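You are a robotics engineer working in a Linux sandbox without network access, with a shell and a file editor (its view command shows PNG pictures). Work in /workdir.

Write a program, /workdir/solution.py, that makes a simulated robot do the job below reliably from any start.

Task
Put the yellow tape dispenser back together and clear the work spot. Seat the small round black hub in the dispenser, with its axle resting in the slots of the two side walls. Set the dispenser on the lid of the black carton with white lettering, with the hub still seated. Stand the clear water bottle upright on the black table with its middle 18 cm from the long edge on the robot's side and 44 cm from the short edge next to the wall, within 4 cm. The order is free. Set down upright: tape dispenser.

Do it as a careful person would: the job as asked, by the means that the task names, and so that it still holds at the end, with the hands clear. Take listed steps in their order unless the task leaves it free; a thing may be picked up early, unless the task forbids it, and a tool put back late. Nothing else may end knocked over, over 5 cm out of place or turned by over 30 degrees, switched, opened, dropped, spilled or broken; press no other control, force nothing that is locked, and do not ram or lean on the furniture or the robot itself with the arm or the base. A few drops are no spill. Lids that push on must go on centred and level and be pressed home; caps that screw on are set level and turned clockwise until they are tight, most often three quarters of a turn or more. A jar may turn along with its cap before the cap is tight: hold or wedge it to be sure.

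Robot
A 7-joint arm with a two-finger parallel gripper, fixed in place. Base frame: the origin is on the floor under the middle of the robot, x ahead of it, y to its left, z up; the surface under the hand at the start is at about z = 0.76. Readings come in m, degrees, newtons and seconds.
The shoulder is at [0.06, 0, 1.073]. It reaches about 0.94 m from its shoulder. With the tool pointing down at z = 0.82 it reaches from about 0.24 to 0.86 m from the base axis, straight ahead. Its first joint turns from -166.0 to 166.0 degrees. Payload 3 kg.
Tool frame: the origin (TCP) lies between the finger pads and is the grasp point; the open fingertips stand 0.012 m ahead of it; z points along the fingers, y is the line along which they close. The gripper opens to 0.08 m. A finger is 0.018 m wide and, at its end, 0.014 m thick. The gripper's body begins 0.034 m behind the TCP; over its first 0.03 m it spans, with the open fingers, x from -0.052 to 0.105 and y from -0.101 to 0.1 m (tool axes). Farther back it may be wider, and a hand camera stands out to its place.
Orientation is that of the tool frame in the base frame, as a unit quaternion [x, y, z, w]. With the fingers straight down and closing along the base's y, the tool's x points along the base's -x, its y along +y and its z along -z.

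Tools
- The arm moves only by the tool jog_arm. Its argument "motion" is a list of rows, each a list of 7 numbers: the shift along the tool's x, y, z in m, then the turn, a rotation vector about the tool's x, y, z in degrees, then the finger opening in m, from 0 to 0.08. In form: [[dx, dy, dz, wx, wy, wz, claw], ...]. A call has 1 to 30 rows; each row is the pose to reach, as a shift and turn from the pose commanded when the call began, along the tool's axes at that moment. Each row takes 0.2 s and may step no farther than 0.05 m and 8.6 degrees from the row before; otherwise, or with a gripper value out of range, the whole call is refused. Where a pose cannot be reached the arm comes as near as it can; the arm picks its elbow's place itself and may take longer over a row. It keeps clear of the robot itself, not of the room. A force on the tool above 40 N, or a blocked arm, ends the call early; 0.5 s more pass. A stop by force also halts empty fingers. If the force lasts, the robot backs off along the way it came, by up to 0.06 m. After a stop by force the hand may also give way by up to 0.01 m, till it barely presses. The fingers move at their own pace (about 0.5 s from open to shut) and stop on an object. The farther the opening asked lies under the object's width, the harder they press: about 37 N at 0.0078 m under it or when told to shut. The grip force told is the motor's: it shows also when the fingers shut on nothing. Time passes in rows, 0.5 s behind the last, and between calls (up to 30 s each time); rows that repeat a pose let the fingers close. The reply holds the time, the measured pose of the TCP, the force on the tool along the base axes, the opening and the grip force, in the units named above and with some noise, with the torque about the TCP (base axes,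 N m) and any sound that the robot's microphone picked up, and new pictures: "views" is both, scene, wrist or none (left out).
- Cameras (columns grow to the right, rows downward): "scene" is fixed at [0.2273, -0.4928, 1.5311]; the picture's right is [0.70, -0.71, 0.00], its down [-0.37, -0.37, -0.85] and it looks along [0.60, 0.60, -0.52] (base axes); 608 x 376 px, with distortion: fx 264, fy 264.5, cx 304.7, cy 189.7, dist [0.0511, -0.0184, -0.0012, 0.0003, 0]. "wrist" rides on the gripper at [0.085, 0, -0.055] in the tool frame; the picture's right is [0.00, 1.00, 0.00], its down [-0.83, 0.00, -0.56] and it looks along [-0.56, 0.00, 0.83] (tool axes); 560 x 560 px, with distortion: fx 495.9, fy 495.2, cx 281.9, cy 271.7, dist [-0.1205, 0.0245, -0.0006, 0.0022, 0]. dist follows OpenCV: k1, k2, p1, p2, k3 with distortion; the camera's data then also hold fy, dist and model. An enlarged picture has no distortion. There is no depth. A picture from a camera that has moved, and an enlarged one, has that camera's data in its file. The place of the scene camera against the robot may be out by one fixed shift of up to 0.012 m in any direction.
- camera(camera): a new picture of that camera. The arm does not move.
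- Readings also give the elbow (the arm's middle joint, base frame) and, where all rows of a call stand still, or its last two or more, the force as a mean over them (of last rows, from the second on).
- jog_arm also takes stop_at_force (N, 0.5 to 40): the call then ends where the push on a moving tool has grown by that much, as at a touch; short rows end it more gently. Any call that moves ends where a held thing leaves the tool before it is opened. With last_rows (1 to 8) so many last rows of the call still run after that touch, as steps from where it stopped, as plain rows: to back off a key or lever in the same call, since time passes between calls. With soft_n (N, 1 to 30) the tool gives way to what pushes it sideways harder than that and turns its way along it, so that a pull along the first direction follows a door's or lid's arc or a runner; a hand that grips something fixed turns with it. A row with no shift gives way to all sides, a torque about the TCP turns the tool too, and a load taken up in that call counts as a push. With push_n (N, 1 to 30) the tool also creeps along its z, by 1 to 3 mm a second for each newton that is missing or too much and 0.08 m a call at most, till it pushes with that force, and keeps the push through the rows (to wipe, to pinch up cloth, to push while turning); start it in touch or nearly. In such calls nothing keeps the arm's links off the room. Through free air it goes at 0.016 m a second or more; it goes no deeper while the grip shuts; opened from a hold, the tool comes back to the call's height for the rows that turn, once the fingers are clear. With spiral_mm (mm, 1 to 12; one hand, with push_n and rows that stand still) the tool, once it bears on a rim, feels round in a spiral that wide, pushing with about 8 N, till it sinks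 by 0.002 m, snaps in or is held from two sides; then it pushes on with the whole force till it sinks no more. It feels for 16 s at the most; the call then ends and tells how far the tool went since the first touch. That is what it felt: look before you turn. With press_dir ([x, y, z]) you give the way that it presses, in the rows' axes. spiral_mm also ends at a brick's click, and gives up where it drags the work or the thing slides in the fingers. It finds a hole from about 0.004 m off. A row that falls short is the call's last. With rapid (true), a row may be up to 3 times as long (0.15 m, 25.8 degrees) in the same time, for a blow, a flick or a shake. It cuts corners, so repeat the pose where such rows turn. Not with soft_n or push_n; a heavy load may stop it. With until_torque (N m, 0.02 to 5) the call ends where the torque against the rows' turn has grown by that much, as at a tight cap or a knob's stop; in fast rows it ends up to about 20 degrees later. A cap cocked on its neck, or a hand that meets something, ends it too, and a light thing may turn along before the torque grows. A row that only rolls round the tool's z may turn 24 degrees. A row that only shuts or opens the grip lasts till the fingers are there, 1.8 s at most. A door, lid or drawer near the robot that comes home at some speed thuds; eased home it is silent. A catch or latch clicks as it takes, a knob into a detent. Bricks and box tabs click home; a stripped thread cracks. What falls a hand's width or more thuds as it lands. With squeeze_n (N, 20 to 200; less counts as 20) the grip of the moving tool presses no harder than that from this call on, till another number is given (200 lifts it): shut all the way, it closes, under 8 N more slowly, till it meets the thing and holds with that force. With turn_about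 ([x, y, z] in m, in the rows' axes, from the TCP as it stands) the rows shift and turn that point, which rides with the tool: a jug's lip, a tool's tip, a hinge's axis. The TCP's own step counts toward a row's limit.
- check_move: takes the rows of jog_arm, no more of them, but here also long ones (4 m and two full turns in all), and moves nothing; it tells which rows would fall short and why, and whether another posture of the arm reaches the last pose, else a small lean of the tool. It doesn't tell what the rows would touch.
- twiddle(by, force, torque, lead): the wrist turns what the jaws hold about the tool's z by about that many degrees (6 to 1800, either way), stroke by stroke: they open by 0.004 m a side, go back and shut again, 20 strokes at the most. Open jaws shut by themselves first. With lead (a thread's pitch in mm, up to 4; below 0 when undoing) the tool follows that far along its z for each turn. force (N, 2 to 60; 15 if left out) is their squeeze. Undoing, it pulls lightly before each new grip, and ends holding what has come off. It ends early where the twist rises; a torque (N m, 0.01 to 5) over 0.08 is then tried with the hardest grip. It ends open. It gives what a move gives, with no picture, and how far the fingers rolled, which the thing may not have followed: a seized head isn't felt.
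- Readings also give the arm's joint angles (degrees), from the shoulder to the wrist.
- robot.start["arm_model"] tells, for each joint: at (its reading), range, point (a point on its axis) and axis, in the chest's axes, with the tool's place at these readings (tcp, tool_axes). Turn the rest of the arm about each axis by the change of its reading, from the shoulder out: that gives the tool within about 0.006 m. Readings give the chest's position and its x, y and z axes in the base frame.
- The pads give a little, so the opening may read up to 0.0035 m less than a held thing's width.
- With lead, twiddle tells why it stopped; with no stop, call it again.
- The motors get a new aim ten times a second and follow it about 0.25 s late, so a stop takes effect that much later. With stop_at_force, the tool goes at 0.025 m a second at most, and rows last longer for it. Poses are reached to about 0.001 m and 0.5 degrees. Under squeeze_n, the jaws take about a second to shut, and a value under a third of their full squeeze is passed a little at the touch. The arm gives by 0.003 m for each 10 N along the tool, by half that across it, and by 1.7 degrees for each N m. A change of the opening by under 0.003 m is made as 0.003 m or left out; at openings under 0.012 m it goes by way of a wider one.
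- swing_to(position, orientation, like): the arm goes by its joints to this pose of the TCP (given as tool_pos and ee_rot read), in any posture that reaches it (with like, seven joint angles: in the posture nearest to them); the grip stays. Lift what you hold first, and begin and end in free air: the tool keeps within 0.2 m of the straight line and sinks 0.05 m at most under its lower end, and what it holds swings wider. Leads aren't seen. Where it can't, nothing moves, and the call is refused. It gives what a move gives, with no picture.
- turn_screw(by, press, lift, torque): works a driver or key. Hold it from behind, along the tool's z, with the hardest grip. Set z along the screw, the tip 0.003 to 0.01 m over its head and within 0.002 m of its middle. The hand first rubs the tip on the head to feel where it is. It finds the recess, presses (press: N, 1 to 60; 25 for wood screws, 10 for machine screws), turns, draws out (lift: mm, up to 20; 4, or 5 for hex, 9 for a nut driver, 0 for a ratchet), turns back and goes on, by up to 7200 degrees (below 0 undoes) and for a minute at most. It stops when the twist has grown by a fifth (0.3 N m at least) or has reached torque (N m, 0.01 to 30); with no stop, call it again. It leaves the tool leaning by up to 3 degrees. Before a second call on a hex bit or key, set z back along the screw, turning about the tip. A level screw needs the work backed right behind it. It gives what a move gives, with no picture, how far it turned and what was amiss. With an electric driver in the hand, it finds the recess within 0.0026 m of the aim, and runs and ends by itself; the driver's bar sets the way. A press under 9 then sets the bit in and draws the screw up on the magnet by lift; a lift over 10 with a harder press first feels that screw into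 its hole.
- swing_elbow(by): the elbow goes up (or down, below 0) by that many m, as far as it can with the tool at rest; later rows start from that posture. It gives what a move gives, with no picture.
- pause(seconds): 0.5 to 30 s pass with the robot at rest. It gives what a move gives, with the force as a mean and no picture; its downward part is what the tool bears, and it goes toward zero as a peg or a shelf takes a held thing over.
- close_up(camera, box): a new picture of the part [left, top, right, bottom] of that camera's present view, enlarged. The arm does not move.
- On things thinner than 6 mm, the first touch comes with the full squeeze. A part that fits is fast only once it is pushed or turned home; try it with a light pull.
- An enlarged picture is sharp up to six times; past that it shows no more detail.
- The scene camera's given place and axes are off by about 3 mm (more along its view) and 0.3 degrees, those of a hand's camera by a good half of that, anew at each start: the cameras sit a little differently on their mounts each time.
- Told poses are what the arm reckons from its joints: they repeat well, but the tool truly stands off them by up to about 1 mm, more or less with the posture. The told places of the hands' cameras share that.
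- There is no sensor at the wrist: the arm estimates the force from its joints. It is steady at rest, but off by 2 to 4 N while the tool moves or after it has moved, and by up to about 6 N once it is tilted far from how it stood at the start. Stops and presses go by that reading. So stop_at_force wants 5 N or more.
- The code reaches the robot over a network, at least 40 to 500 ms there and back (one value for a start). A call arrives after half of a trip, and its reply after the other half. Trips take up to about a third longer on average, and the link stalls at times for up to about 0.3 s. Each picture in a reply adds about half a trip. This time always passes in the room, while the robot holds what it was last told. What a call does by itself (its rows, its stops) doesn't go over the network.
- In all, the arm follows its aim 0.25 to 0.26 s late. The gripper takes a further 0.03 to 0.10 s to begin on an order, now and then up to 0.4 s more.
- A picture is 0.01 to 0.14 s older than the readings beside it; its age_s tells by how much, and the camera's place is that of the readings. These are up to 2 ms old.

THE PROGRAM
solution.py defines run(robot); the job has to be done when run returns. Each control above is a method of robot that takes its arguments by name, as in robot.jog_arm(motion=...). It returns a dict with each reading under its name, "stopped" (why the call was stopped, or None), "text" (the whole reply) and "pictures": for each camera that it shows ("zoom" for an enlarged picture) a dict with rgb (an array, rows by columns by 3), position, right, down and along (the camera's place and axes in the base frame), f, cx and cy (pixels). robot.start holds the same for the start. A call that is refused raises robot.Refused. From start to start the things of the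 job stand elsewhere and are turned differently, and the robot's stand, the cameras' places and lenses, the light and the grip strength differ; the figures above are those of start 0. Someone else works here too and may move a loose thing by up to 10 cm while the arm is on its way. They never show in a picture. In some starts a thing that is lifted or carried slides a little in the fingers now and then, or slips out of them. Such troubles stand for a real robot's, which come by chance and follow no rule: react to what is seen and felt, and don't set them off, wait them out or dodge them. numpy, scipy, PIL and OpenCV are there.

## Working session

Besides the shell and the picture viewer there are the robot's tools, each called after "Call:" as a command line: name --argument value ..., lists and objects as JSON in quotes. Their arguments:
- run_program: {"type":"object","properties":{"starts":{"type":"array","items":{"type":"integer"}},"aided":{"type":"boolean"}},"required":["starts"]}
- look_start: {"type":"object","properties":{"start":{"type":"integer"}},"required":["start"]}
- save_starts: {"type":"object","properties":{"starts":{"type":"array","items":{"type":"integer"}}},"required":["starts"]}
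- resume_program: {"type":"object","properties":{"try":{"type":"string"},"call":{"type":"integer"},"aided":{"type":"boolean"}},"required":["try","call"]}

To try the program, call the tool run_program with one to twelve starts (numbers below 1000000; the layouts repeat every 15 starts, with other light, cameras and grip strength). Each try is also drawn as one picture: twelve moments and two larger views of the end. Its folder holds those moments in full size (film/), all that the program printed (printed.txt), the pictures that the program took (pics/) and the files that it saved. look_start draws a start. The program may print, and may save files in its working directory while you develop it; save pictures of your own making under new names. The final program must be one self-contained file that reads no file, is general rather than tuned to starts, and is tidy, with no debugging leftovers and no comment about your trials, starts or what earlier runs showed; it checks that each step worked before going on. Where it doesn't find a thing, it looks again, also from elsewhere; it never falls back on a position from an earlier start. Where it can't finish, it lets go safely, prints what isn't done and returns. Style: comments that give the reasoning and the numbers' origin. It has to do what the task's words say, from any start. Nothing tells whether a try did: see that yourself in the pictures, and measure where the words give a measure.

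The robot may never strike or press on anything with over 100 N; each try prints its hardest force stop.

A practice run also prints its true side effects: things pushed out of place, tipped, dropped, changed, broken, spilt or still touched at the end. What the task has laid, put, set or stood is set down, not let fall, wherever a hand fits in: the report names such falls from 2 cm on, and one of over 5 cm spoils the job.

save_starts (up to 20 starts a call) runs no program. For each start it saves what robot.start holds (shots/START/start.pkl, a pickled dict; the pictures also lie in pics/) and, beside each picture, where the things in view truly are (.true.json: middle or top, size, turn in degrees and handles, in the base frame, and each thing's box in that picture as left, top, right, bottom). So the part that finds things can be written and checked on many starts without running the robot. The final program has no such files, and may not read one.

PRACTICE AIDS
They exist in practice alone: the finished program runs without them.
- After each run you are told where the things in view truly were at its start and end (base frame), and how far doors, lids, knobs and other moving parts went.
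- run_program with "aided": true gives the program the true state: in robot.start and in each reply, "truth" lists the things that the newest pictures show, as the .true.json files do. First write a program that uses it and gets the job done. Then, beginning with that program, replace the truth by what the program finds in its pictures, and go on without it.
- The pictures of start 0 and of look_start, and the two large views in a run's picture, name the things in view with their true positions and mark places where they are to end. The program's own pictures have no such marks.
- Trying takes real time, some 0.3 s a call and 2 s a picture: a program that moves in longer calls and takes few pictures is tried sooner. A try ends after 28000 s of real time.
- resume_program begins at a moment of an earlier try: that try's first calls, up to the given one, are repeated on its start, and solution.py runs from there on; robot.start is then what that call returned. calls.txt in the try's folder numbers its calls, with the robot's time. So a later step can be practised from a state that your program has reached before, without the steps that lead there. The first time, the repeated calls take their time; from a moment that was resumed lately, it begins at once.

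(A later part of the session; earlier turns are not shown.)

```bash
cd /workdir; cat src/20_vision.py
```

```text
# ---------------------------------------------------------------- pictures

# The colour measures are ratios or wide margins, so the light's cast does not matter.
CHANNELS = {
    "light": lambda r, g, b: (r + g + b) / 3,
    "grey": lambda r, g, b: np.log((r + g + b) / 3 + 8),
    "yellow": lambda r, g, b: np.clip(np.minimum(r, g) - 1.2 * b, 0, None),
    "pure yellow": lambda r, g, b: (np.minimum(r / 0.8, g / 0.6) - 2 * b) / (np.maximum(r / 0.8, g / 0.6) + 25),
    "purple": lambda r, g, b: np.clip(100 * np.log((np.minimum(r, b) + 8) / (np.maximum(g, 0.6 * r) + 8)), 0, 40),
    "red": lambda r, g, b: np.log((r + 8) / (np.maximum(g, b) + 8)),
    "bluish": lambda r, g, b: np.log((b + 8) / ((r + g) / 2 + 8)),
    "coloured": lambda r, g, b: np.log((np.max([r, g, b], 0) + 8) / (np.min([r, g, b], 0) + 8)),
}
# Corners of a finger, from its pad outward and from the tip back to the gripper's body.
FINGER = MM * np.array([(x, y, z) for x in (-12, 12) for y, z in ((-1, 14), (17, 14), (-1, -34), (34, -34))])


class Picture:
    """A picture of the hand camera, with the parts that the fingers cover marked as hidden."""

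    def __init__(self, data, tool, gap, mount_error):
        self.rgb = np.asarray(data["rgb"], np.float32)
        self.tool = tool
        self.camera = Pose(data["position"], np.c_[data["right"], data["down"], data["along"]])
        self.f = data["f"]
        self.lens = np.array([[self.f, 0, data["cx"]], [0, data.get("fy", self.f), data["cy"]], [0, 0, 1]])
        self.distortion = np.array(data.get("dist", np.zeros(5)), float)
        self.channels = {}
        self.correct(mount_error)
        self.hidden = np.pad(np.zeros(np.subtract(self.rgb.shape[:2], 4), np.uint8), 2, constant_values=1)
        for side in (1, -1):
            self.paint(self.hidden, tool((FINGER + gap / 2 * Y) * [1, side, 1]))

    def correct(self, mount_error):
        """Moves the camera by a twist given in the tool's axes."""
        self.camera = self.camera.twisted((mount_error.reshape(2, 3) @ self.tool.axes.T).ravel())
        self.eye = self.camera.at

    def channel(self, name, blur=0.8):
        if (name, blur) not in self.channels:
            self.channels[name, blur] = CHANNELS[name](*cv2.split(cv2.GaussianBlur(self.rgb, (0, 0), blur)))
        return self.channels[name, blur]

    def pixels(self, points):
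        local = self.camera.local(points)
        # The lens model holds only near the field of view; points beyond are kept outside the picture.
        x, y = np.moveaxis(np.clip(local[..., :2] / np.maximum(local[..., 2:], 1e-4), -0.9, 0.9), -1, 0)
        k1, k2, p1, p2, k3 = self.distortion
        r = x * x + y * y
        radial = 1 + r * (k1 + r * (k2 + r * k3))
        bent = np.stack([x * radial + 2 * p1 * x * y + p2 * (r + 2 * x * x),
                         y * radial + 2 * p2 * x * y + p1 * (r + 2 * y * y)], -1)
        return bent * np.diag(self.lens)[:2] + self.lens[:2, 2]

    def rays(self, pixels):
        flat = cv2.undistortPoints(np.reshape(pixels, (-1, 1, 2)).astype(float), self.lens, self.distortion)
        return unit(np.insert(flat.reshape(np.shape(pixels)), 2, 1, -1) @ self.camera.axes.T)

    def on_plane(self, pixels, height):
        rays = self.rays(pixels)
        return self.eye + rays * (height - self.eye[2]) / np.minimum(rays[..., 2:], -0.05)

    def sample(self, image, points):
        """The image's values at these points in the room, and whether they are in view."""
        where = np.moveaxis(self.pixels(points)[..., ::-1], -1, 0)
        return map_coordinates(image, where, order=1), map_coordinates(self.hidden, where, order=0, cval=1) == 0

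    def paint(self, mask, corners):
        """Fills the outline of a convex body into a mask of any resolution."""
        pixels = self.pixels(corners) * len(mask) / len(self.rgb)
        cv2.fillConvexPoly(mask, cv2.convexHull((16 * pixels).astype(np.int32)), 1, shift=4)

    def blobs(self, mask, least):
        """Pixel lists of a mask's connected parts, the largest first."""
        _, labels, stats, _ = cv2.connectedComponentsWithStats((mask & (self.hidden == 0)).astype(np.uint8))
        areas = stats[1:, cv2.CC_STAT_AREA]
        return [np.argwhere(labels == k + 1)[:, ::-1] for k in np.argsort(-areas)[:25] if areas[k] >= least]

    def edges(self, model, points, normals, reach):
        """For each model point: the way along its normal to the strongest edge within reach,
        whether there is such an edge, and whether the point is in view."""
        steps = np.linspace(-1, 1, 25)[:, None] * (reach + 2.5 * self.pixel_size(points))
        profile, seen = self.sample(self.channel(model.channel), points + steps[..., None] * normals)
        slope = signed(profile[:-4] - profile[4:], model.falls) / (profile.mean(0) + 8)
        peak, each = slope.argmax(0), np.arange(len(points))
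        inner = np.clip(peak, 1, len(slope) - 2)
        before, at, after = (slope[inner + k, each] for k in (-1, 0, 1))
        fraction = 0.5 * (before - after) / np.minimum(before - 2 * at + after, -1e-6)
        way = steps[inner + 2, each] + np.clip(fraction, -1, 1) * (steps[1] - steps[0])
        seen = seen.all(0)
        return way, seen & (peak == inner) & (at > model.contrast), seen

    def pixel_size(self, points):
        return np.linalg.norm(points - self.eye, axis=-1) / self.f


def signed(drop, falls):
    """An edge's strength, given whether its channel is to fall (1), rise (-1) or do either (0)."""
    return np.where(falls == 0, np.abs(drop), falls * drop)


def outline(model, pose, picture):
    points, normals = model.edges(pose.local(picture.eye))
    return pose(points), normals @ pose.axes.T


def slack(xy=0.0, z=0.0, tilt=0.0, yaw=0.0):
    """How far a fit may stray from its first guess (metres and degrees, one sigma, base axes)."""
    return np.r_[xy, xy, z, np.radians([tilt, tilt, yaw])] + 1e-6


def fit(model, guess, pictures, loose, reaches, mount_loose=slack()):
    """Draws the model's outline onto the edges in the pictures (Gauss-Newton, with a search that
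    narrows through the reaches, in mm). Gives the pose, the share of the outline in view that lies
    on an edge, and the error of the camera's mount, as far as that was left loose."""
    pose, mount = guess, np.zeros(6)
    stiffness = 1 / np.r_[loose, mount_loose] ** 2
    for reach in reaches:
        normal_matrix, pull = np.diag(stiffness), -stiffness * np.r_[guess.twist_to(pose), mount]
        hits = in_view = 0
        for picture in pictures:
            points, normals = outline(model, pose, picture)
            way, found, seen = picture.edges(model, points, normals, reach * MM)
            noise = 0.3 * MM + picture.pixel_size(points)
            weight = found / (noise ** 2 + (way * noise / (noise + reach * MM / 4)) ** 2 * 4)
            rows = np.c_[normals, np.cross(points - pose.at, normals), -normals @ picture.tool.axes,
                         -np.cross(points - picture.eye, normals) @ picture.tool.axes]
            normal_matrix += rows.T @ (rows * weight[:, None])
            pull += rows.T @ (weight * way)
            hits, in_view = hits + (found & (np.abs(way) < 1.3 * noise)).sum(), in_view + seen.sum()
        step = np.linalg.solve(normal_matrix, pull)
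        pose, mount = pose.twisted(step[:6]), mount + step[6:]
        for picture in pictures:
            picture.correct(step[6:])
    return pose, hits / max(in_view, 30), mount


def best_of(fits, least_share):
    """The pose of the fit with the largest share, or None if none has enough."""
    pose, share, *_ = max(fits, key=lambda result: result[1], default=(None, 0))
    return pose if share > least_share else None


def line_edges(corners, eye, spacing):
    """Points along straight edges (pairs of corners), with their normals across the line of sight."""
    counts = np.maximum(1, np.linalg.norm(corners[:, 1] - corners[:, 0], axis=1) // spacing).astype(int)
    share = np.concatenate([(np.arange(n) + 0.5) / n for n in counts])[:, None]
    start, end = np.repeat(corners, counts, 0).swapaxes(0, 1)
    return start + share * (end - start), unit(np.cross(start - eye, end - eye))


def hull_edges(corners, eye, spacing):
    """The same for the outline of a convex body, with the normals pointing outward."""
    seen = (corners - eye) @ axes_from(corners.mean(0) - eye, np.array([0.3, 0.5, 0.8]))
    hull = cv2.convexHull(np.float32(seen[:, :2] / seen[:, 2:]), clockwise=True, returnPoints=False)
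    return line_edges(corners[np.c_[hull, np.roll(hull, -1)]], eye, spacing)


# ---------------------------------------------------------------- the dispenser

def mirrored(points):
    return MM * np.array([(u, side * v, z) for u, v, z in points for side in (1, -1)])


class Dispenser:
    """Frame: origin under the middle of the base, x toward the cutter, z up. The shape was
    measured from outlines in many views: convex parts, each the hull of balls of 3 mm radius."""
    channel, falls, contrast = "yellow", 1, 0.2
    ROUNDING = 3 * MM
    WALL = MM * np.array([(u, side, z) for u, v, z in (
        (-95.3, 23.5, 57.8), (-88.5, 29.2, 69.4), (-81.6, 28.6, 75.6), (-69.4, 26.3, 81.7),
        (-54.9, 24.8, 84.1), (-35.7, 25.0, 82.2), (-14.8, 24.7, 79.0), (4.7, 24.9, 74.5),
        (25.6, 26.3, 67.8), (-86.9, 32.1, 56.9)) for side in (v, 18)])
    PARTS = [
        WALL, WALL * [1, -1, 1],
        mirrored([(-103.7, 27.2, 5.7), (-96.6, 35.2, 5.1), (-91.6, 37.9, 5.4), (96.7, 37.9, 5.2),
                  (100.9, 35.5, 5.0)]),                                                      # foot
        mirrored([(-100.8, 25.0, 8.7), (-94.0, 31.9, 8.0), (-87.8, 34.5, 7.9), (97.4, 36.9, 8.7),
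                  (100.1, 35.9, 7.6), (98.7, 28.3, 48.0), (-94.7, 25.5, 59.4), (-88.0, 31.4, 59.5),
                  (56.8, 28.4, 56.4), (25.3, 25.7, 67.8)]),                                  # body
        mirrored([(65.1, 27.4, 57.4), (96.0, 27.6, 50.3), (82.3, 16.7, 96.6), (93.9, 17.2, 93.9)]),
        mirrored([(83.8, 18.7, 95.6), (98.6, 19.3, 95.9), (86.0, 19.5, 102.1), (98.4, 19.4, 102.0)]),
    ]
    FOOT = mirrored([(-104, 41, 0), (104, 41, 0)])
    MIDDLE = 45 * MM * Z
    SEAT = MM * np.array([-33.4, 0, 72.5])      # middle of the hub with its axle down in the slots

    @classmethod
    def edges(cls, eye):
        sides = [hull_edges(part, eye, 3 * MM) for part in cls.PARTS]
        points, normals = (np.vstack(column) for column in zip(*sides))
        # A point is on the outline of the whole if it lies inside no part's cone of sight.
        outer = np.all([((points - eye) @ faces.T).max(1) > -1e-6 for _, faces in sides], 0)
        return (points + cls.ROUNDING * normals)[outer], normals[outer]


def match_dispenser(picture, blob, resting):
    """Tries each resting pose on a yellow blob, sliding it until the centroids meet.
    Gives the poses with the overlap of their outlines, the best first."""
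    shrink = 4
    in_view = picture.hidden[::shrink, ::shrink] == 0
    target = np.zeros(picture.hidden.shape, np.uint8)
    target[blob[:, 1], blob[:, 0]] = 1
    cv2.drawContours(target, cv2.findContours(target, cv2.RETR_EXTERNAL, cv2.CHAIN_APPROX_SIMPLE)[0], -1, 1, -1)
    target = (target[::shrink, ::shrink] > 0) & in_view
    matches = []
    for pose in resting:
        middle = pose(Dispenser.MIDDLE)
        aim = picture.on_plane(shrink * np.argwhere(target).mean(0)[::-1], middle[2])
        for _ in range(4):
            pose = pose.shifted(aim - middle)
            drawn = np.zeros(target.shape, np.uint8)
            for part in Dispenser.PARTS:
                picture.paint(drawn, pose(part))
            drawn = (drawn > 0) & in_view
            if not drawn.any():
                break
            middle = picture.on_plane(shrink * np.argwhere(drawn).mean(0)[::-1], middle[2])
        matches.append(((drawn & target).sum() / (drawn | target).sum(), pose))
    return sorted(matches, key=lambda match: -match[0])


def spot_dispenser(pictures, heights):
    """The dispenser's pose on a surface at one of these heights, or None."""
    resting = [Pose(height * Z, turn(Z, yaw)) for height in heights for yaw in range(0, 360, 15)]
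    blobs = []
    for picture in pictures:
        # Pale highlights cut through the yellow, so narrow gaps are closed.
        yellow = cv2.morphologyEx(np.uint8(picture.channel("pure yellow") > 0.3), cv2.MORPH_CLOSE, np.ones((17, 17)))
        blobs += [(picture, blob) for blob in picture.blobs(yellow > 0, 1200)[:2]]
    fits = [fit(Dispenser, guess, [picture], slack(xy=0.03, z=MM, yaw=20), (14, 10, 6, 4, 2, 2))
            for picture, blob in sorted(blobs, key=lambda pair: -len(pair[1]))[:3]
            for overlap, guess in match_dispenser(picture, blob, resting)[:5] if overlap > 0.6]
    return best_of(fits, 0.6)


# ---------------------------------------------------------------- the hub

class Hub:
    """Frame: origin in the middle, z along the axle. Both faces show the same circles."""
    channel, contrast = "light", 0.03
    RADIUS = 37.5 * MM
    # Rim, inner ring, boss and axle end: radius, height, and whether the picture gets darker (1) or
    # lighter (-1) outward or may do either (0). Without that, one circle passes for its neighbour.
    CIRCLES = np.array([(36.9, 13.45, 0), (32.95, 13.45, -1), (22.1, 9.45, 1), (19.95, 9.45, -1),
                        (7.1, 15.05, 0), (2.85, 21.5, 0)])
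    COUNTS = (72, 72, 48, 48, 24, 12)
    SPOKES = np.vstack([ring(count) for count in COUNTS])
    falls = np.repeat(CIRCLES[:, 2], COUNTS)
    BODY = np.vstack([ring(24) * 40 * MM + side * 15 * MM * Z for side in (1, -1)])
    # Lying, it rests on one end of the axle and on the rim.
    LYING_HEIGHT, LYING_TILT = 21.2 * MM, 12.8

    @classmethod
    def edges(cls, eye):
        radius, height = MM * np.repeat(cls.CIRCLES[:, :2], cls.COUNTS, 0).T
        side = np.sign(eye[2])
        points = radius[:, None] * cls.SPOKES + side * height[:, None] * Z
        return points, side * unit(np.cross(np.cross(Z, cls.SPOKES), eye - points))


def shifts_within(*spans):
    """Shifts up to these spans (mm) along x, y and z, closer together than the hub's circles."""
    return MM * grid(*(np.arange(-span, span + 0.1, 1.5) for span in spans)).reshape(-1, 3)


def match_hub(pictures, guesses, shifts, loose, least_share):
    """The circles lie too close together for a fit to find them from afar, so each guess is first
    tried at each shift; the best few are then fitted. Gives the pose, or None."""
    tried = []
    for guess in guesses:
        score = 0
        for picture in pictures:
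            points, normals = (column[::2] for column in outline(Hub, guess, picture))
            grey = picture.channel("grey", max(0.8, round(0.6 * MM / picture.pixel_size(guess.at), 1)))
            (inner, seen_in), (outer, seen_out) = (picture.sample(grey, points + shifts[:, None] + way * normals)
                                                   for way in (-0.8 * MM, 0.8 * MM))
            score = score + (np.clip(signed(inner - outer, Hub.falls[::2]), -0.2, 0.2) * seen_in * seen_out).sum(1)
        tried.append((score.max(), guess.shifted(shifts[score.argmax()])))
    tried.sort(key=lambda pair: -pair[0])
    return best_of([fit(Hub, guess, pictures, loose, (1.5, 1.2, 0.8, 0.6)) for _, guess in tried[:3]], least_share)


def dark_discs(pictures, middle, span):
    """Places on the table, within span of the middle, that are darker over the hub's width than
    all round it; the darkest first."""
    cell = 3 * MM
    ground = grid(*(np.arange(m - span, m + span, cell) for m in middle[:2]), [TABLE_Z + 0.028])[:, :, 0]
    disc = cv2.getStructuringElement(cv2.MORPH_ELLIPSE, (21, 21)).astype(np.float32)
    around = np.round(ring(8)[:, :2] * 0.055 / cell).astype(int)
    total, count = np.zeros((2, *ground.shape[:2]))
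    for picture in pictures:
        grey, seen = picture.sample(picture.channel("grey"), ground)
        colour = picture.sample(picture.channel("coloured"), ground)[0]
        inside, tint, whole = (cv2.filter2D(np.float32(image), -1, disc / disc.sum()) for image in (grey, colour, seen))
        smooth = cv2.blur(np.where(seen, grey, inside), (5, 5))
        # The second darkest side counts, as the hub's shadow or a neighbour may darken one.
        darker = np.sort([np.roll(smooth, step, (0, 1)) for step in around], 0)[1] - inside
        total += np.where(whole > 0.97, np.minimum(darker, 0.6) * (tint < 0.3), 0)
        count += whole > 0.97
    score = np.float32(total / (count + 0.3))
    peaks = (score == cv2.dilate(score, disc.astype(np.uint8))) & (score > 0.08)
    return ground[peaks][np.argsort(-score[peaks])]


def spot_lying_hub(picture, place):
    """The pose of a hub that lies at about this place in a close picture, or None."""
    at = np.r_[place[:2], TABLE_Z + Hub.LYING_HEIGHT]
    guesses = [Pose(at, turn(heading(a), Hub.LYING_TILT)) for a in range(0, 360, 30)]
    return match_hub([picture], guesses, shifts_within(15, 15, 0), slack(xy=0.01, z=0.3 * MM, tilt=5), 0.6)


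def spot_standing_hub(picture, place):
    """The same for a hub that stands on its rim, with a face turned more or less to the camera."""
    at = np.r_[place[:2], TABLE_Z + Hub.RADIUS]
    facing = bearing(picture.eye - at)
    guesses = [Pose(at, axes_from(heading(facing + a), Z)) for a in range(-55, 56, 5)]
    return match_hub([picture], guesses, shifts_within(21, 21, 0), slack(xy=0.01, z=0.5 * MM, tilt=1, yaw=5), 0.7)


def spot_hub_in(picture, dispenser):
    """The pose of a hub between the dispenser's walls, or None. If its axle has missed the slots,
    it rests on the walls' tops, up to 16 mm higher and up to 33 mm along them."""
    hide_dispenser(picture)
    guess = Pose(dispenser(Dispenser.SEAT + 7.5 * MM * Z), axes_from(dispenser.y, Z))
    shifts = shifts_within(33, 1.5, 9) @ dispenser.axes.T
    return match_hub([picture], [guess], shifts, slack(MM, MM, 2, 2), 0.6)


def hide_dispenser(picture):
    picture.hidden |= cv2.dilate(np.uint8(picture.channel("pure yellow") > 0.2), np.ones((3, 3)))


# ---------------------------------------------------------------- the carton

def rectangle(x0, x1, y0, y1):
    corners = MM * np.array([(x0, y0, 0), (x1, y0, 0), (x1, y1, 0), (x0, y1, 0)])
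    return np.stack([corners, np.roll(corners, -1, 0)], 1)


class Lid:
    """Frame: origin in the middle of the carton's lid, x from the lettering to the printed cake.
    The lid is black but for the lettering, the cake's two tiers and a white strip along one edge."""
    channel, falls, contrast = "light", 0, 0.08
    HALF = np.array([0.145, 0.1375])
    CAKE_MIDDLE, CAKE_AREA = 56 * MM * X, 8900 * MM ** 2
    LINES = np.vstack([rectangle(-145, 145, -137.5, 137.5), rectangle(-145, 145, -137.5, -118)[2:3],
                       rectangle(35, 93, -55, 55)[::2], rectangle(0, 35, -36, 36)[[0, 2, 3]],
                       rectangle(93, 99, -77, 77)[1:2]])
    # Points that are bright (1) or dark (0): the tiers, the strip, and the black beside each.
    PATCHES = [(MM * grid(x, y, [0]).reshape(-1, 3), value) for x, y, value in (
        ((10, 25), (-25, 0, 25), 1), ((45, 65, 85), (-45, 0, 45), 1), (range(-120, 121, 40), (-128,), 1),
        ((-15, 15), (-90, -55, 55, 90), 0), ((50, 75, 120), (-95, 95), 0), (range(-120, 121, 40), (-106, 112), 0))]

    @classmethod
    def edges(cls, eye):
        return line_edges(cls.LINES, eye, 6 * MM)


def lid_guesses(picture):
    """Takes each bright blob for the cake: its size then tells about how far away it is, and the
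    rest of the print, tried at each heading, tells whether it is the cake."""
    for level in (120, 170):
        bright = np.float32(picture.channel("light") > level)
        for blob in picture.blobs(cv2.morphologyEx(bright, cv2.MORPH_OPEN, np.ones((7, 7))) > 0, 800):
            shape = picture.on_plane(cv2.convexHull(blob.astype(np.int32))[:, 0], picture.eye[2] - 1)
            moments = cv2.moments(np.float32(shape[:, :2]))
            area = max(moments["m00"], 1e-6)
            to_cake = np.r_[np.array([moments["m10"], moments["m01"]]) / area - picture.eye[:2], -1]
            for scale in (0.94, 0.97, 1, 1.03, 1.06):
                cake = picture.eye + scale * np.sqrt(Lid.CAKE_AREA / area) * to_cake
                if TABLE_Z < cake[2] < TABLE_Z + 0.45:
                    guesses = [Pose(cake, turn(Z, a)) @ Pose(-Lid.CAKE_MIDDLE) for a in range(0, 360, 4)]
                    agree = 0
                    for patch, value in Lid.PATCHES:
                        got, seen = picture.sample(bright, np.array([guess(patch) for guess in guesses]))
                        agree += np.where(seen, np.abs(got - value) < 0.5, 0.5).mean(1) / len(Lid.PATCHES)
                    if agree.max() > 0.75:
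                        yield guesses[np.flatnonzero(agree == agree.max())[(agree == agree.max()).sum() // 2]]


def spot_lid(pictures):
    """The lid's pose, or None."""
    fits = [fit(Lid, guess, [picture], slack(xy=0.03, z=0.03, yaw=8), (12, 10, 8, 5, 3, 2, 2))
            for picture in pictures for guess in lid_guesses(picture)]
    return best_of(fits, 0.7)


# ---------------------------------------------------------------- the bottle

class Bottle:
    """The bottle is clear, so it is known by its purple cap and the purple band on its label.
    Frame: origin in the middle of the cap, z up the bottle."""
    channel, falls, contrast = "purple", 1, 0.3
    RADIUS, TO_BAND, TO_FOOT = 30 * MM, 143 * MM, 232 * MM
    CAP = np.vstack([ring(40) * 15.4 * MM + side * 6.6 * MM * Z for side in (1, -1)])

    @classmethod
    def edges(cls, eye):
        return hull_edges(cls.CAP, eye, 2 * MM)


def spot_bottle(pictures):
    """Takes each purple blob for the cap of a standing bottle and, with another blob as the band,
    of a lying one. The cap's size in the picture fits only the true one. Gives the pose, or None."""
    fits = []
    for picture in pictures:
        spots = [blob.mean(0) for blob in picture.blobs(picture.channel("purple") > 17, 80)[:6]]
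        low = [picture.on_plane(spot, TABLE_Z + Bottle.RADIUS) for spot in spots]
        guesses = [Pose(picture.on_plane(spot, TABLE_Z + Bottle.TO_FOOT)) for spot in spots]
        guesses += [Pose(cap, axes_from(cap - band, Z)) for cap in low for band in low
                    if abs(np.linalg.norm(cap - band) - Bottle.TO_BAND) < 0.03]
        fits += [fit(Bottle, guess, [picture], slack(xy=5 * MM, z=0.5 * MM), (3, 2, 1)) for guess in guesses]
    return best_of(fits, 0.7)


# ---------------------------------------------------------------- bucket and table

BUCKET_RADIUS, BUCKET_RIM, BUCKET_TOP = 0.145, TABLE_Z + 0.265, TABLE_Z + 0.30
CELL = 4 * MM
GROUND = grid(np.arange(-0.3, 1.2, CELL), np.arange(-1.1, 1.1, CELL), [TABLE_Z])[:, :, 0]


def steps_in(pictures, name, height, least):
    """Lays one channel of the pictures onto a level plane. Gives the points where it steps by more
    than least from cell to cell, and the way in which it rises. Edges at other heights fall
    apart between the pictures, edges at this height add up."""
    points, rises = [], []
    for picture in pictures:
        values, seen = picture.sample(picture.channel(name), GROUND + (height - TABLE_Z) * Z)
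        slope = np.stack(np.gradient(np.where(seen, values, np.nan)), -1)
        steep = np.linalg.norm(slope, axis=-1) > least
        points.append(GROUND[steep][:, :2])
        rises.append(unit(slope[steep]))
    return np.vstack(points), np.vstack(rises)


def spot_bucket(pictures):
    """The middle of the red bucket: the point that its rim's edges face from a radius away."""
    points, rises = steps_in(pictures, "red", BUCKET_RIM, 0.3)
    bins = [np.r_[line, np.inf] - CELL / 2 for line in (GROUND[:, 0, 0], GROUND[0, :, 1])]
    votes = cv2.GaussianBlur(np.histogram2d(*(points + BUCKET_RADIUS * rises).T, bins)[0], (0, 0), 3)
    return GROUND[np.unravel_index(votes.argmax(), votes.shape)] if votes.max() > 1.5 else None


def spot_near_edge(pictures):
    """The table is a shade bluer than floor and walls. Of all pairs of lines a table's width apart,
    its long edges are the one where that shade sets in and ends. Gives a frame on the near edge,
    with x across the table."""
    points, rises = steps_in(pictures, "bluish", TABLE_Z, 0.02)
    best, width = (0, None), round(TABLE_WIDTH / CELL)
    for degrees in np.arange(-90, 90, 0.4):
        across = heading(degrees)[:2]
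        along = rises @ across
        votes = np.bincount(np.clip(points @ across / CELL + 0.5, 0, 400).astype(int),
                            np.sign(along) * (np.abs(along) > 0.9), 401)
        votes = np.convolve(votes, (0.5, 1, 0.5), "same")
        score = votes[25:150] - np.convolve(votes, (1, 1, 1), "same")[25 + width:150 + width] / 3
        if score.max() > best[0]:
            best = score.max(), Pose(TABLE_Z * Z + (25 + score.argmax()) * CELL * heading(degrees), turn(Z, degrees))
    return best[1] if best[0] > 300 else None


def spot_wall_end(pictures, edge):
    """Follows a band just inside the near edge to where the dark table gives way to the bright,
    warm wall. Gives the y of that end in the edge's frame, or None."""
    ys = np.arange(-1.2, 1.2, 2 * MM)
    band = edge(grid(np.arange(0.01, 0.07, 0.005), ys, [0])[:, :, 0])
    best = (3, None)
    for side in (1, -1):
        votes = 0
        for picture in pictures:
            (inner, seen_in), (outer, seen_out) = (
                picture.sample(picture.channel("bluish"), band + way * side * 6 * MM * edge.y) for way in (-1, 1))
            dark, bright = (picture.sample(picture.channel("grey"), band + way * side * 6 * MM * edge.y)[0]
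                            for way in (-1, 1))
            plain = picture.sample(picture.channel("red"), band + side * 6 * MM * edge.y)[0] < 0.35
            votes = votes + (seen_in & seen_out & plain & (inner - outer > 0.1) & (bright - dark > 0.15)).sum(0)
        votes = np.convolve(votes * (side * ys > 0), np.ones(5) / 5, "same")
        if votes.max() > best[0]:
            best = votes.max(), ys[votes > 0.9 * votes.max()].mean()
    return best[1]


def bare_ground(pictures):
    """For each cell of GROUND, how far it is to anything that lies on the table. A cell is bare if
    some picture shows it grey and even; things hide other cells from each side, but always their own."""
    bare = np.zeros(GROUND.shape[:2], bool)
    for picture in pictures:
        grey = picture.channel("grey")
        even = np.abs(grey - np.log(cv2.medianBlur(np.uint8(picture.rgb.mean(2)), 21) + 8.0)) < 0.25
        plain = even & (picture.channel("coloured") < 0.35) & (grey < np.log(190))
        value, seen = picture.sample(cv2.erode(np.float32(plain), np.ones((5, 5))), GROUND)
        bare |= seen & (value > 0.5)
    return cv2.distanceTransform(bare.astype(np.uint8), cv2.DIST_L2, 5) * CELL
```

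```bash
cd /workdir; cat src/30_arm.py
```

```text
# ---------------------------------------------------------------- the arm's reach and room

# Links and joint ranges, from robot.start["arm_model"]. The joints turn about z, y, z, y, z, y, z.
SHOULDER = np.array([0.06, 0, 1.073])
UPPER_ARM, FOREARM, HAND = np.array([[0.0825, 0, 0.316], [-0.0825, 0, 0.384], [-0.088, 0, 0.207]])
LOWEST, HIGHEST = np.array([[-164, -99, -164, 6, -164, -33, -209], [164, 99, 164, 174, 164, 179, 119]])
LONGEST_SPAN = 0.714    # shoulder to wrist, 5 mm short of the straight arm
FOLDED = np.array([-20, 0, 95, 0, 117])     # joints 2 to 6 with the hand high above the table
CAMERA = Pose([0.085, 0, -0.055], axes_from(np.array([-0.564, 0, 0.826]), Y))
OPEN = 0.08
# Balls (x, y, z, radius) that cover fingers, body, camera and flange, in the tool frame.
HAND_BALLS = MM * np.array(
    [(0, y, 0, 13) for y in (-47, 47)] + [(0, y, -22, 15) for y in (-54, 54)]
    + [(0, y, -64, 34) for y in (-74, -37, 0, 37, 74)] + [(0, y, -92, 36) for y in (-60, 60)]
    + [(-40, 0, -58, 26), (90, 0, -62, 30), (0, 0, -125, 55), (0, 0, -175, 58), (0, 0, -225, 62)])
NO_LOAD = np.zeros((0, 4))


def joint_turns(axis, degrees):
    cos, sin = np.cos(np.radians(degrees)), np.sin(np.radians(degrees))
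    i, j = (axis + 1) % 3, (axis + 2) % 3
    turns = np.zeros(np.shape(degrees) + (3, 3))
    turns[..., axis, axis], turns[..., i, i], turns[..., j, j] = 1, cos, cos
    turns[..., j, i], turns[..., i, j] = sin, -sin
    return turns


def forward(joints):
    """Elbow, wrist, tool point and tool axes for one set of joint angles or many."""
    j1, j2, j3, j4, j5, j6, j7 = np.transpose(joints)
    upper = joint_turns(2, j1) @ joint_turns(1, j2) @ joint_turns(2, j3)
    fore = upper @ joint_turns(1, j4)
    hand = fore @ joint_turns(2, j5) @ joint_turns(1, j6)
    elbow = SHOULDER + upper @ UPPER_ARM
    wrist = elbow + fore @ FOREARM
    return elbow, wrist, wrist + hand @ HAND, hand @ joint_turns(2, j7)


def postures(tool):
    """All sets of joint angles that give this tool pose. With the last joint chosen, the wrist's
    place is fixed; its distance gives the elbow's angle, and the rest follows in closed form."""
    j7 = np.arange(LOWEST[6] + 5, HIGHEST[6] - 4, 1.5)
    hand = tool.axes @ joint_turns(2, -j7)
    to_wrist = tool.at - hand @ HAND - SHOULDER
    span = np.linalg.norm(to_wrist, axis=1)
    a, b = np.linalg.norm(UPPER_ARM), np.linalg.norm(FOREARM)
    j4 = np.degrees(np.arccos(np.clip((span ** 2 - a * a - b * b) / (2 * a * b), -1, 1))
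                    + np.arctan2(UPPER_ARM[0], UPPER_ARM[2]) - np.arctan2(FOREARM[0], FOREARM[2]))
    in_fore = joint_turns(1, -j4) @ UPPER_ARM + FOREARM
    in_hand = np.einsum("nji,nj->ni", hand, to_wrist)
    sine = -in_hand[:, 1] / in_fore[:, 0]
    possible = (span < LONGEST_SPAN) & (span > 0.22) & (np.abs(sine) < 1)
    j7, j4, hand, in_fore, in_hand, sine = (v[possible] for v in (j7, j4, hand, in_fore, in_hand, sine))
    found = []
    for j5 in (np.arcsin(sine), np.copysign(np.pi, sine) - np.arcsin(sine)):
        j6 = np.arctan2(in_fore[:, 0] * np.cos(j5), in_fore[:, 2]) - np.arctan2(in_hand[:, 0], in_hand[:, 2])
        j5, j6 = np.degrees(j5), (np.degrees(j6) + 90) % 360 - 90
        upper = hand @ joint_turns(1, -j6) @ joint_turns(2, -j5) @ joint_turns(1, -j4)
        for side in (1, -1):
            shoulder = np.degrees([np.arctan2(side * upper[:, 1, 2], side * upper[:, 0, 2]),
                                   side * np.arccos(np.clip(upper[:, 2, 2], -1, 1)),
                                   np.arctan2(side * upper[:, 2, 1], -side * upper[:, 2, 0])])
            found.append(np.c_[shoulder.T, j4, j5, j6, j7])
    found = np.vstack(found)
    # Leaning far back, the upper arm would meet the camera pole on the stand.
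    return found[((found > LOWEST + 4) & (found < HIGHEST - 4)).all(1) & (found[:, 1] > -50)]


def within_span(tool):
    """A quick test that rules out most poses beyond the arm's reach."""
    return np.linalg.norm(tool(-HAND[2] * Z) - SHOULDER) < LONGEST_SPAN + abs(HAND[0])


def strain(joints):
    """How awkward postures are: twisted, near a joint's stop, stretched or with the wrist folded over."""
    room = np.minimum(joints - LOWEST, HIGHEST - joints)
    return ((joints[:, 2] / 60) ** 2 + (joints[:, 4] / 90) ** 2 + (np.clip(20 - room, 0, None) ** 2).sum(1) / 200
            + (np.clip(55 - joints[:, 3], 0, None) / 18) ** 2 + np.clip(15 - joints[:, 5], 0, None) / 15)


class Room:
    """What the arm keeps clear of: upright blocks with rounded corners, by name."""

    def __init__(self):
        self.blocks = {}
        self.put("table", Pose(TABLE_Z * Z), half=(9, 9))

    def put(self, name, top, half=(0, 0), radius=0.0):
        self.blocks[name] = top, np.array(half), radius

    def distance(self, points, skip=()):
        least = np.full(points.shape[:-1], np.inf)
        for name, (top, half, radius) in self.blocks.items():
            if name not in skip:
                local = top.local(points)
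                out = np.abs(local[..., :2]) - half
                side = np.linalg.norm(np.maximum(out, 0), axis=-1) + np.minimum(out.max(-1), 0) - radius
                least = np.minimum(least, np.hypot(np.maximum(side, 0), np.maximum(local[..., 2], 0))
                                   + np.minimum(np.maximum(side, local[..., 2]), 0))
        return least

    def clearance(self, joints, skip=(), load=NO_LOAD):
        """The least gap between the room and the arm with its load, for each posture."""
        elbow, wrist, tool, axes = forward(np.atleast_2d(joints))
        balls = np.vstack([HAND_BALLS, load])
        hand = tool[:, None] + balls[:, :3] @ axes.swapaxes(1, 2)
        forearm = elbow[:, None] + np.linspace(0, 1, 6)[:, None] * (wrist - elbow)[:, None]
        return np.minimum((self.distance(hand, skip) - balls[:, 3]).min(1),
                          (self.distance(forearm, skip) - (0.10, 0.10, 0.085, 0.085, 0.09, 0.085)).min(1))

    def reach(self, tool, skip=(), load=NO_LOAD, near=None):
        """The easiest clear posture for a tool pose and its cost; (None, inf) if there is none."""
        joints = postures(tool)
        cost = strain(joints) + (0 if near is None else (((joints - near) / 25) ** 2).sum(1))
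        best = np.argsort(cost)[:60]
        gap = self.clearance(joints[best], skip, load)
        cost = np.where(gap > 0, cost[best] + np.clip(0.025 - gap, 0, None) * 60, np.inf)
        if not np.isfinite(cost).any():
            return None, np.inf
        return joints[best[cost.argmin()]], cost.min()

    def follow(self, path, skip, joints):
        """The worst cost along a path of tool poses that the arm takes without changing posture."""
        worst = 0
        for tool in path:
            before = joints
            joints, cost = self.reach(tool, skip, near=before)
            if joints is None or np.abs(joints - before).max() > 40:
                return np.inf
            worst = max(worst, strain(joints[None])[0])
        return worst

    def route(self, start, end, load):
        """Postures that lead from start to end, folded as far as it takes to keep 3 cm of room, or
        as much as there is at the ends. None if even the best way would touch something."""
        ends = np.array([start, end])
        folded = np.c_[ends[:, 0], [FOLDED] * 2, ends[:, 6]]
        wanted = min(0.03, *self.clearance(ends, load=load) - 3 * MM)
        best = (min(wanted, 0), None)
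        for shares in sorted(grid(*[(0, 0.3, 0.6, 1)] * 2).reshape(-1, 2), key=sum):
            route = [start, *(ends + shares[:, None] * (folded - ends)), end]
            gap = self.clearance(np.vstack([np.linspace(a, b, 25) for a, b in zip(route, route[1:])]), load=load).min()
            if gap >= wanted:
                return route
            if gap > best[0]:
                best = gap, route
        return best[1]


def between(start, end, metres, degrees):
    """Poses on the straight way to the end, no farther apart than this."""
    twist = start.twist_to(end)
    count = int(np.ceil(max(np.linalg.norm(twist[:3]) / metres, np.degrees(np.linalg.norm(twist[3:])) / degrees, 1)))
    return [start.twisted(twist * k / count) for k in range(1, count + 1)]


def view_of(target, azimuth, tilt, distance):
    """The tool pose that makes the camera look at the target, tilted so far from straight down."""
    sight = np.sin(np.radians(tilt)) * heading(azimuth) - np.cos(np.radians(tilt)) * Z
    return Pose(target - distance * sight, axes_from(sight, heading(azimuth + 90))) @ CAMERA.inverse()


class Arm:
    """The robot's calls, in terms of poses in the base frame."""

    def __init__(self, robot, room):
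        self.robot, self.room = robot, room
        self.opening, self.mount_error = OPEN, np.zeros(6)
        self.load, self.load_width = NO_LOAD, None
        self.setbacks = 0
        self.note(robot.start)

    def note(self, reply):
        self.tool = Pose(reply["tool_pos"], Rotation.from_quat(reply["ee_rot"]).as_matrix())
        self.joints, self.gap = np.array(reply["joint angles"], float), reply["finger_gap"]
        self.force = np.array(reply["ft_force"], float)
        if self.load_width and (self.gap < 0.6 * self.load_width or "left the tool" in (reply.get("stopped") or "")):
            self.load, self.load_width = NO_LOAD, None
            raise Setback("what was held has slipped out of the fingers")
        return reply

    def call(self, control, **arguments):
        try:
            return self.note(control(**arguments))
        except self.robot.Refused as refusal:
            raise Setback(f"a move was refused: {refusal}") from None

    def rest(self):
        """The arm trails its aim, and creeps the last millimetre only after a call has ended."""
        self.call(self.robot.pause, seconds=0.5)

    def look(self):
        """A picture at rest, with the readings of the same moment."""
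        reply = self.call(self.robot.jog_arm, motion=[[0, 0, 0, 0, 0, 0, float(self.opening)]], views="wrist")
        return Picture(reply["pictures"]["wrist"], self.tool, self.gap, self.mount_error)

    def jog(self, poses, openings=None, **options):
        """One row for each pose; tells whether the motion was stopped."""
        openings = [self.opening] * len(poses) if openings is None else openings
        for first in range(0, len(poses), 30):
            rows = []
            for pose, self.opening in zip(poses[first:first + 30], openings[first:]):
                step = self.tool.inverse() @ pose
                rows.append([*step.at.tolist(), *Rotation.from_matrix(step.axes).as_rotvec(degrees=True).tolist(),
                             float(self.opening)])
            if self.call(self.robot.jog_arm, motion=rows, **options)["stopped"]:
                return True
        return False

    def glide(self, *poses, step=0.025):
        """Straight through the poses, in free air."""
        path = [pose for start, end in zip((self.tool, *poses), poses) for pose in between(start, end, step, 7)]
        if self.jog(path) or not self.tool.near(poses[-1], 0.012, 4):
            self.rest()
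            raise Setback("the arm did not get where it was sent")

    def settle(self, pose):
        self.glide(pose)
        for _ in range(3):
            self.rest()
            if self.tool.near(pose, 0.4 * MM, 0.4):
                break
            self.jog([pose])

    def feel(self, pose, force, near):
        """Slowly toward the pose; tells whether something was touched. The force is estimated from the
        joints and can stop the arm for nothing, so a stop farther off than near has to happen twice."""
        for _ in range(4):
            before = self.tool
            touched = self.jog(between(self.tool, pose, 3 * MM, 2), stop_at_force=force)
            self.rest()
            if not touched or self.tool.near(pose, near, 5) or self.tool.near(before, 1.5 * MM, 5):
                break
        return touched

    def spread(self, opening):
        self.load, self.load_width = NO_LOAD, None
        steps = np.arange(self.gap, opening, 4 * MM)[1:] if self.opening == 0 else []
        self.jog([self.tool] * (len(steps) + 2), [*steps, opening, opening])

    def clasp(self, squeeze, narrowest, widest):
        """Shuts the fingers, and checks by the gap that they hold what they were meant to."""
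        self.jog([self.tool] * 6, [0] * 6, squeeze_n=squeeze)
        self.rest()
        if not narrowest < self.gap < widest:
            raise Setback(f"the fingers closed to {self.gap / MM:.0f} mm")
        self.load_width = self.gap

    def swing(self, joints):
        """In short legs, so that the robot's own path stays the one that was checked."""
        start = self.joints
        legs = int(np.ceil(np.abs((joints - start) / (50, 35, 50, 40, 70, 50, 110)).max()))
        for leg in range(1, legs + 1):
            aim = start + (joints - start) * leg / legs
            _, _, at, axes = forward(aim)
            stopped = self.call(self.robot.swing_to, position=at.tolist(), like=aim.tolist(),
                                orientation=Rotation.from_matrix(axes).as_quat().tolist())["stopped"]
            if stopped:
                raise Setback(f"a swing was stopped: {stopped}")

    def travel(self, tool, joints=None):
        """By the joints to a tool pose. A hand that is hemmed in rises straight up first."""
        if joints is None:
            joints, _ = self.room.reach(tool, load=self.load)
        if joints is None:
            raise Setback("no clear posture reaches the pose")
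        route = self.room.route(self.joints, joints, self.load)
        if route is None:
            self.glide(self.tool.shifted(0.1 * Z))
            route = self.room.route(self.joints, joints, self.load)
        if route is None:
            raise Setback("no clear way leads to the pose")
        for before, aim in zip(route, route[1:]):
            if np.abs(aim - before).max() > 0.5:
                self.swing(aim)

    def view(self, target, distance, azimuth=None, tilt=25):
        """A picture of the target from as near to the wished place as the arm comes easily."""
        azimuth = bearing(target - SHOULDER) if azimuth is None else azimuth
        azimuth += (0, 20, -20, 40, -40)[self.setbacks % 5]     # what one view has missed, another may show
        best = (np.inf, None, None)
        changes = [(abs(a) / 15 + abs(t) / 10 + (d - 1) * 8, a, t, d)
                   for a in (0, 20, -20, 45, -45, 75, -75) for t in (0, 12, 24, -12) for d in (1, 1.2, 1.5, 2)]
        for change, a, t, d in sorted(changes):
            if change < best[0]:
                tool = view_of(target, azimuth + a, tilt + t, distance * d)
                joints, cost = self.room.reach(tool, load=self.load)
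                if cost + change < best[0]:
                    best = cost + change, tool, joints
        if best[1] is None:
            raise Setback("the camera can't be brought to look there")
        self.travel(*best[1:])
        return self.look()
```

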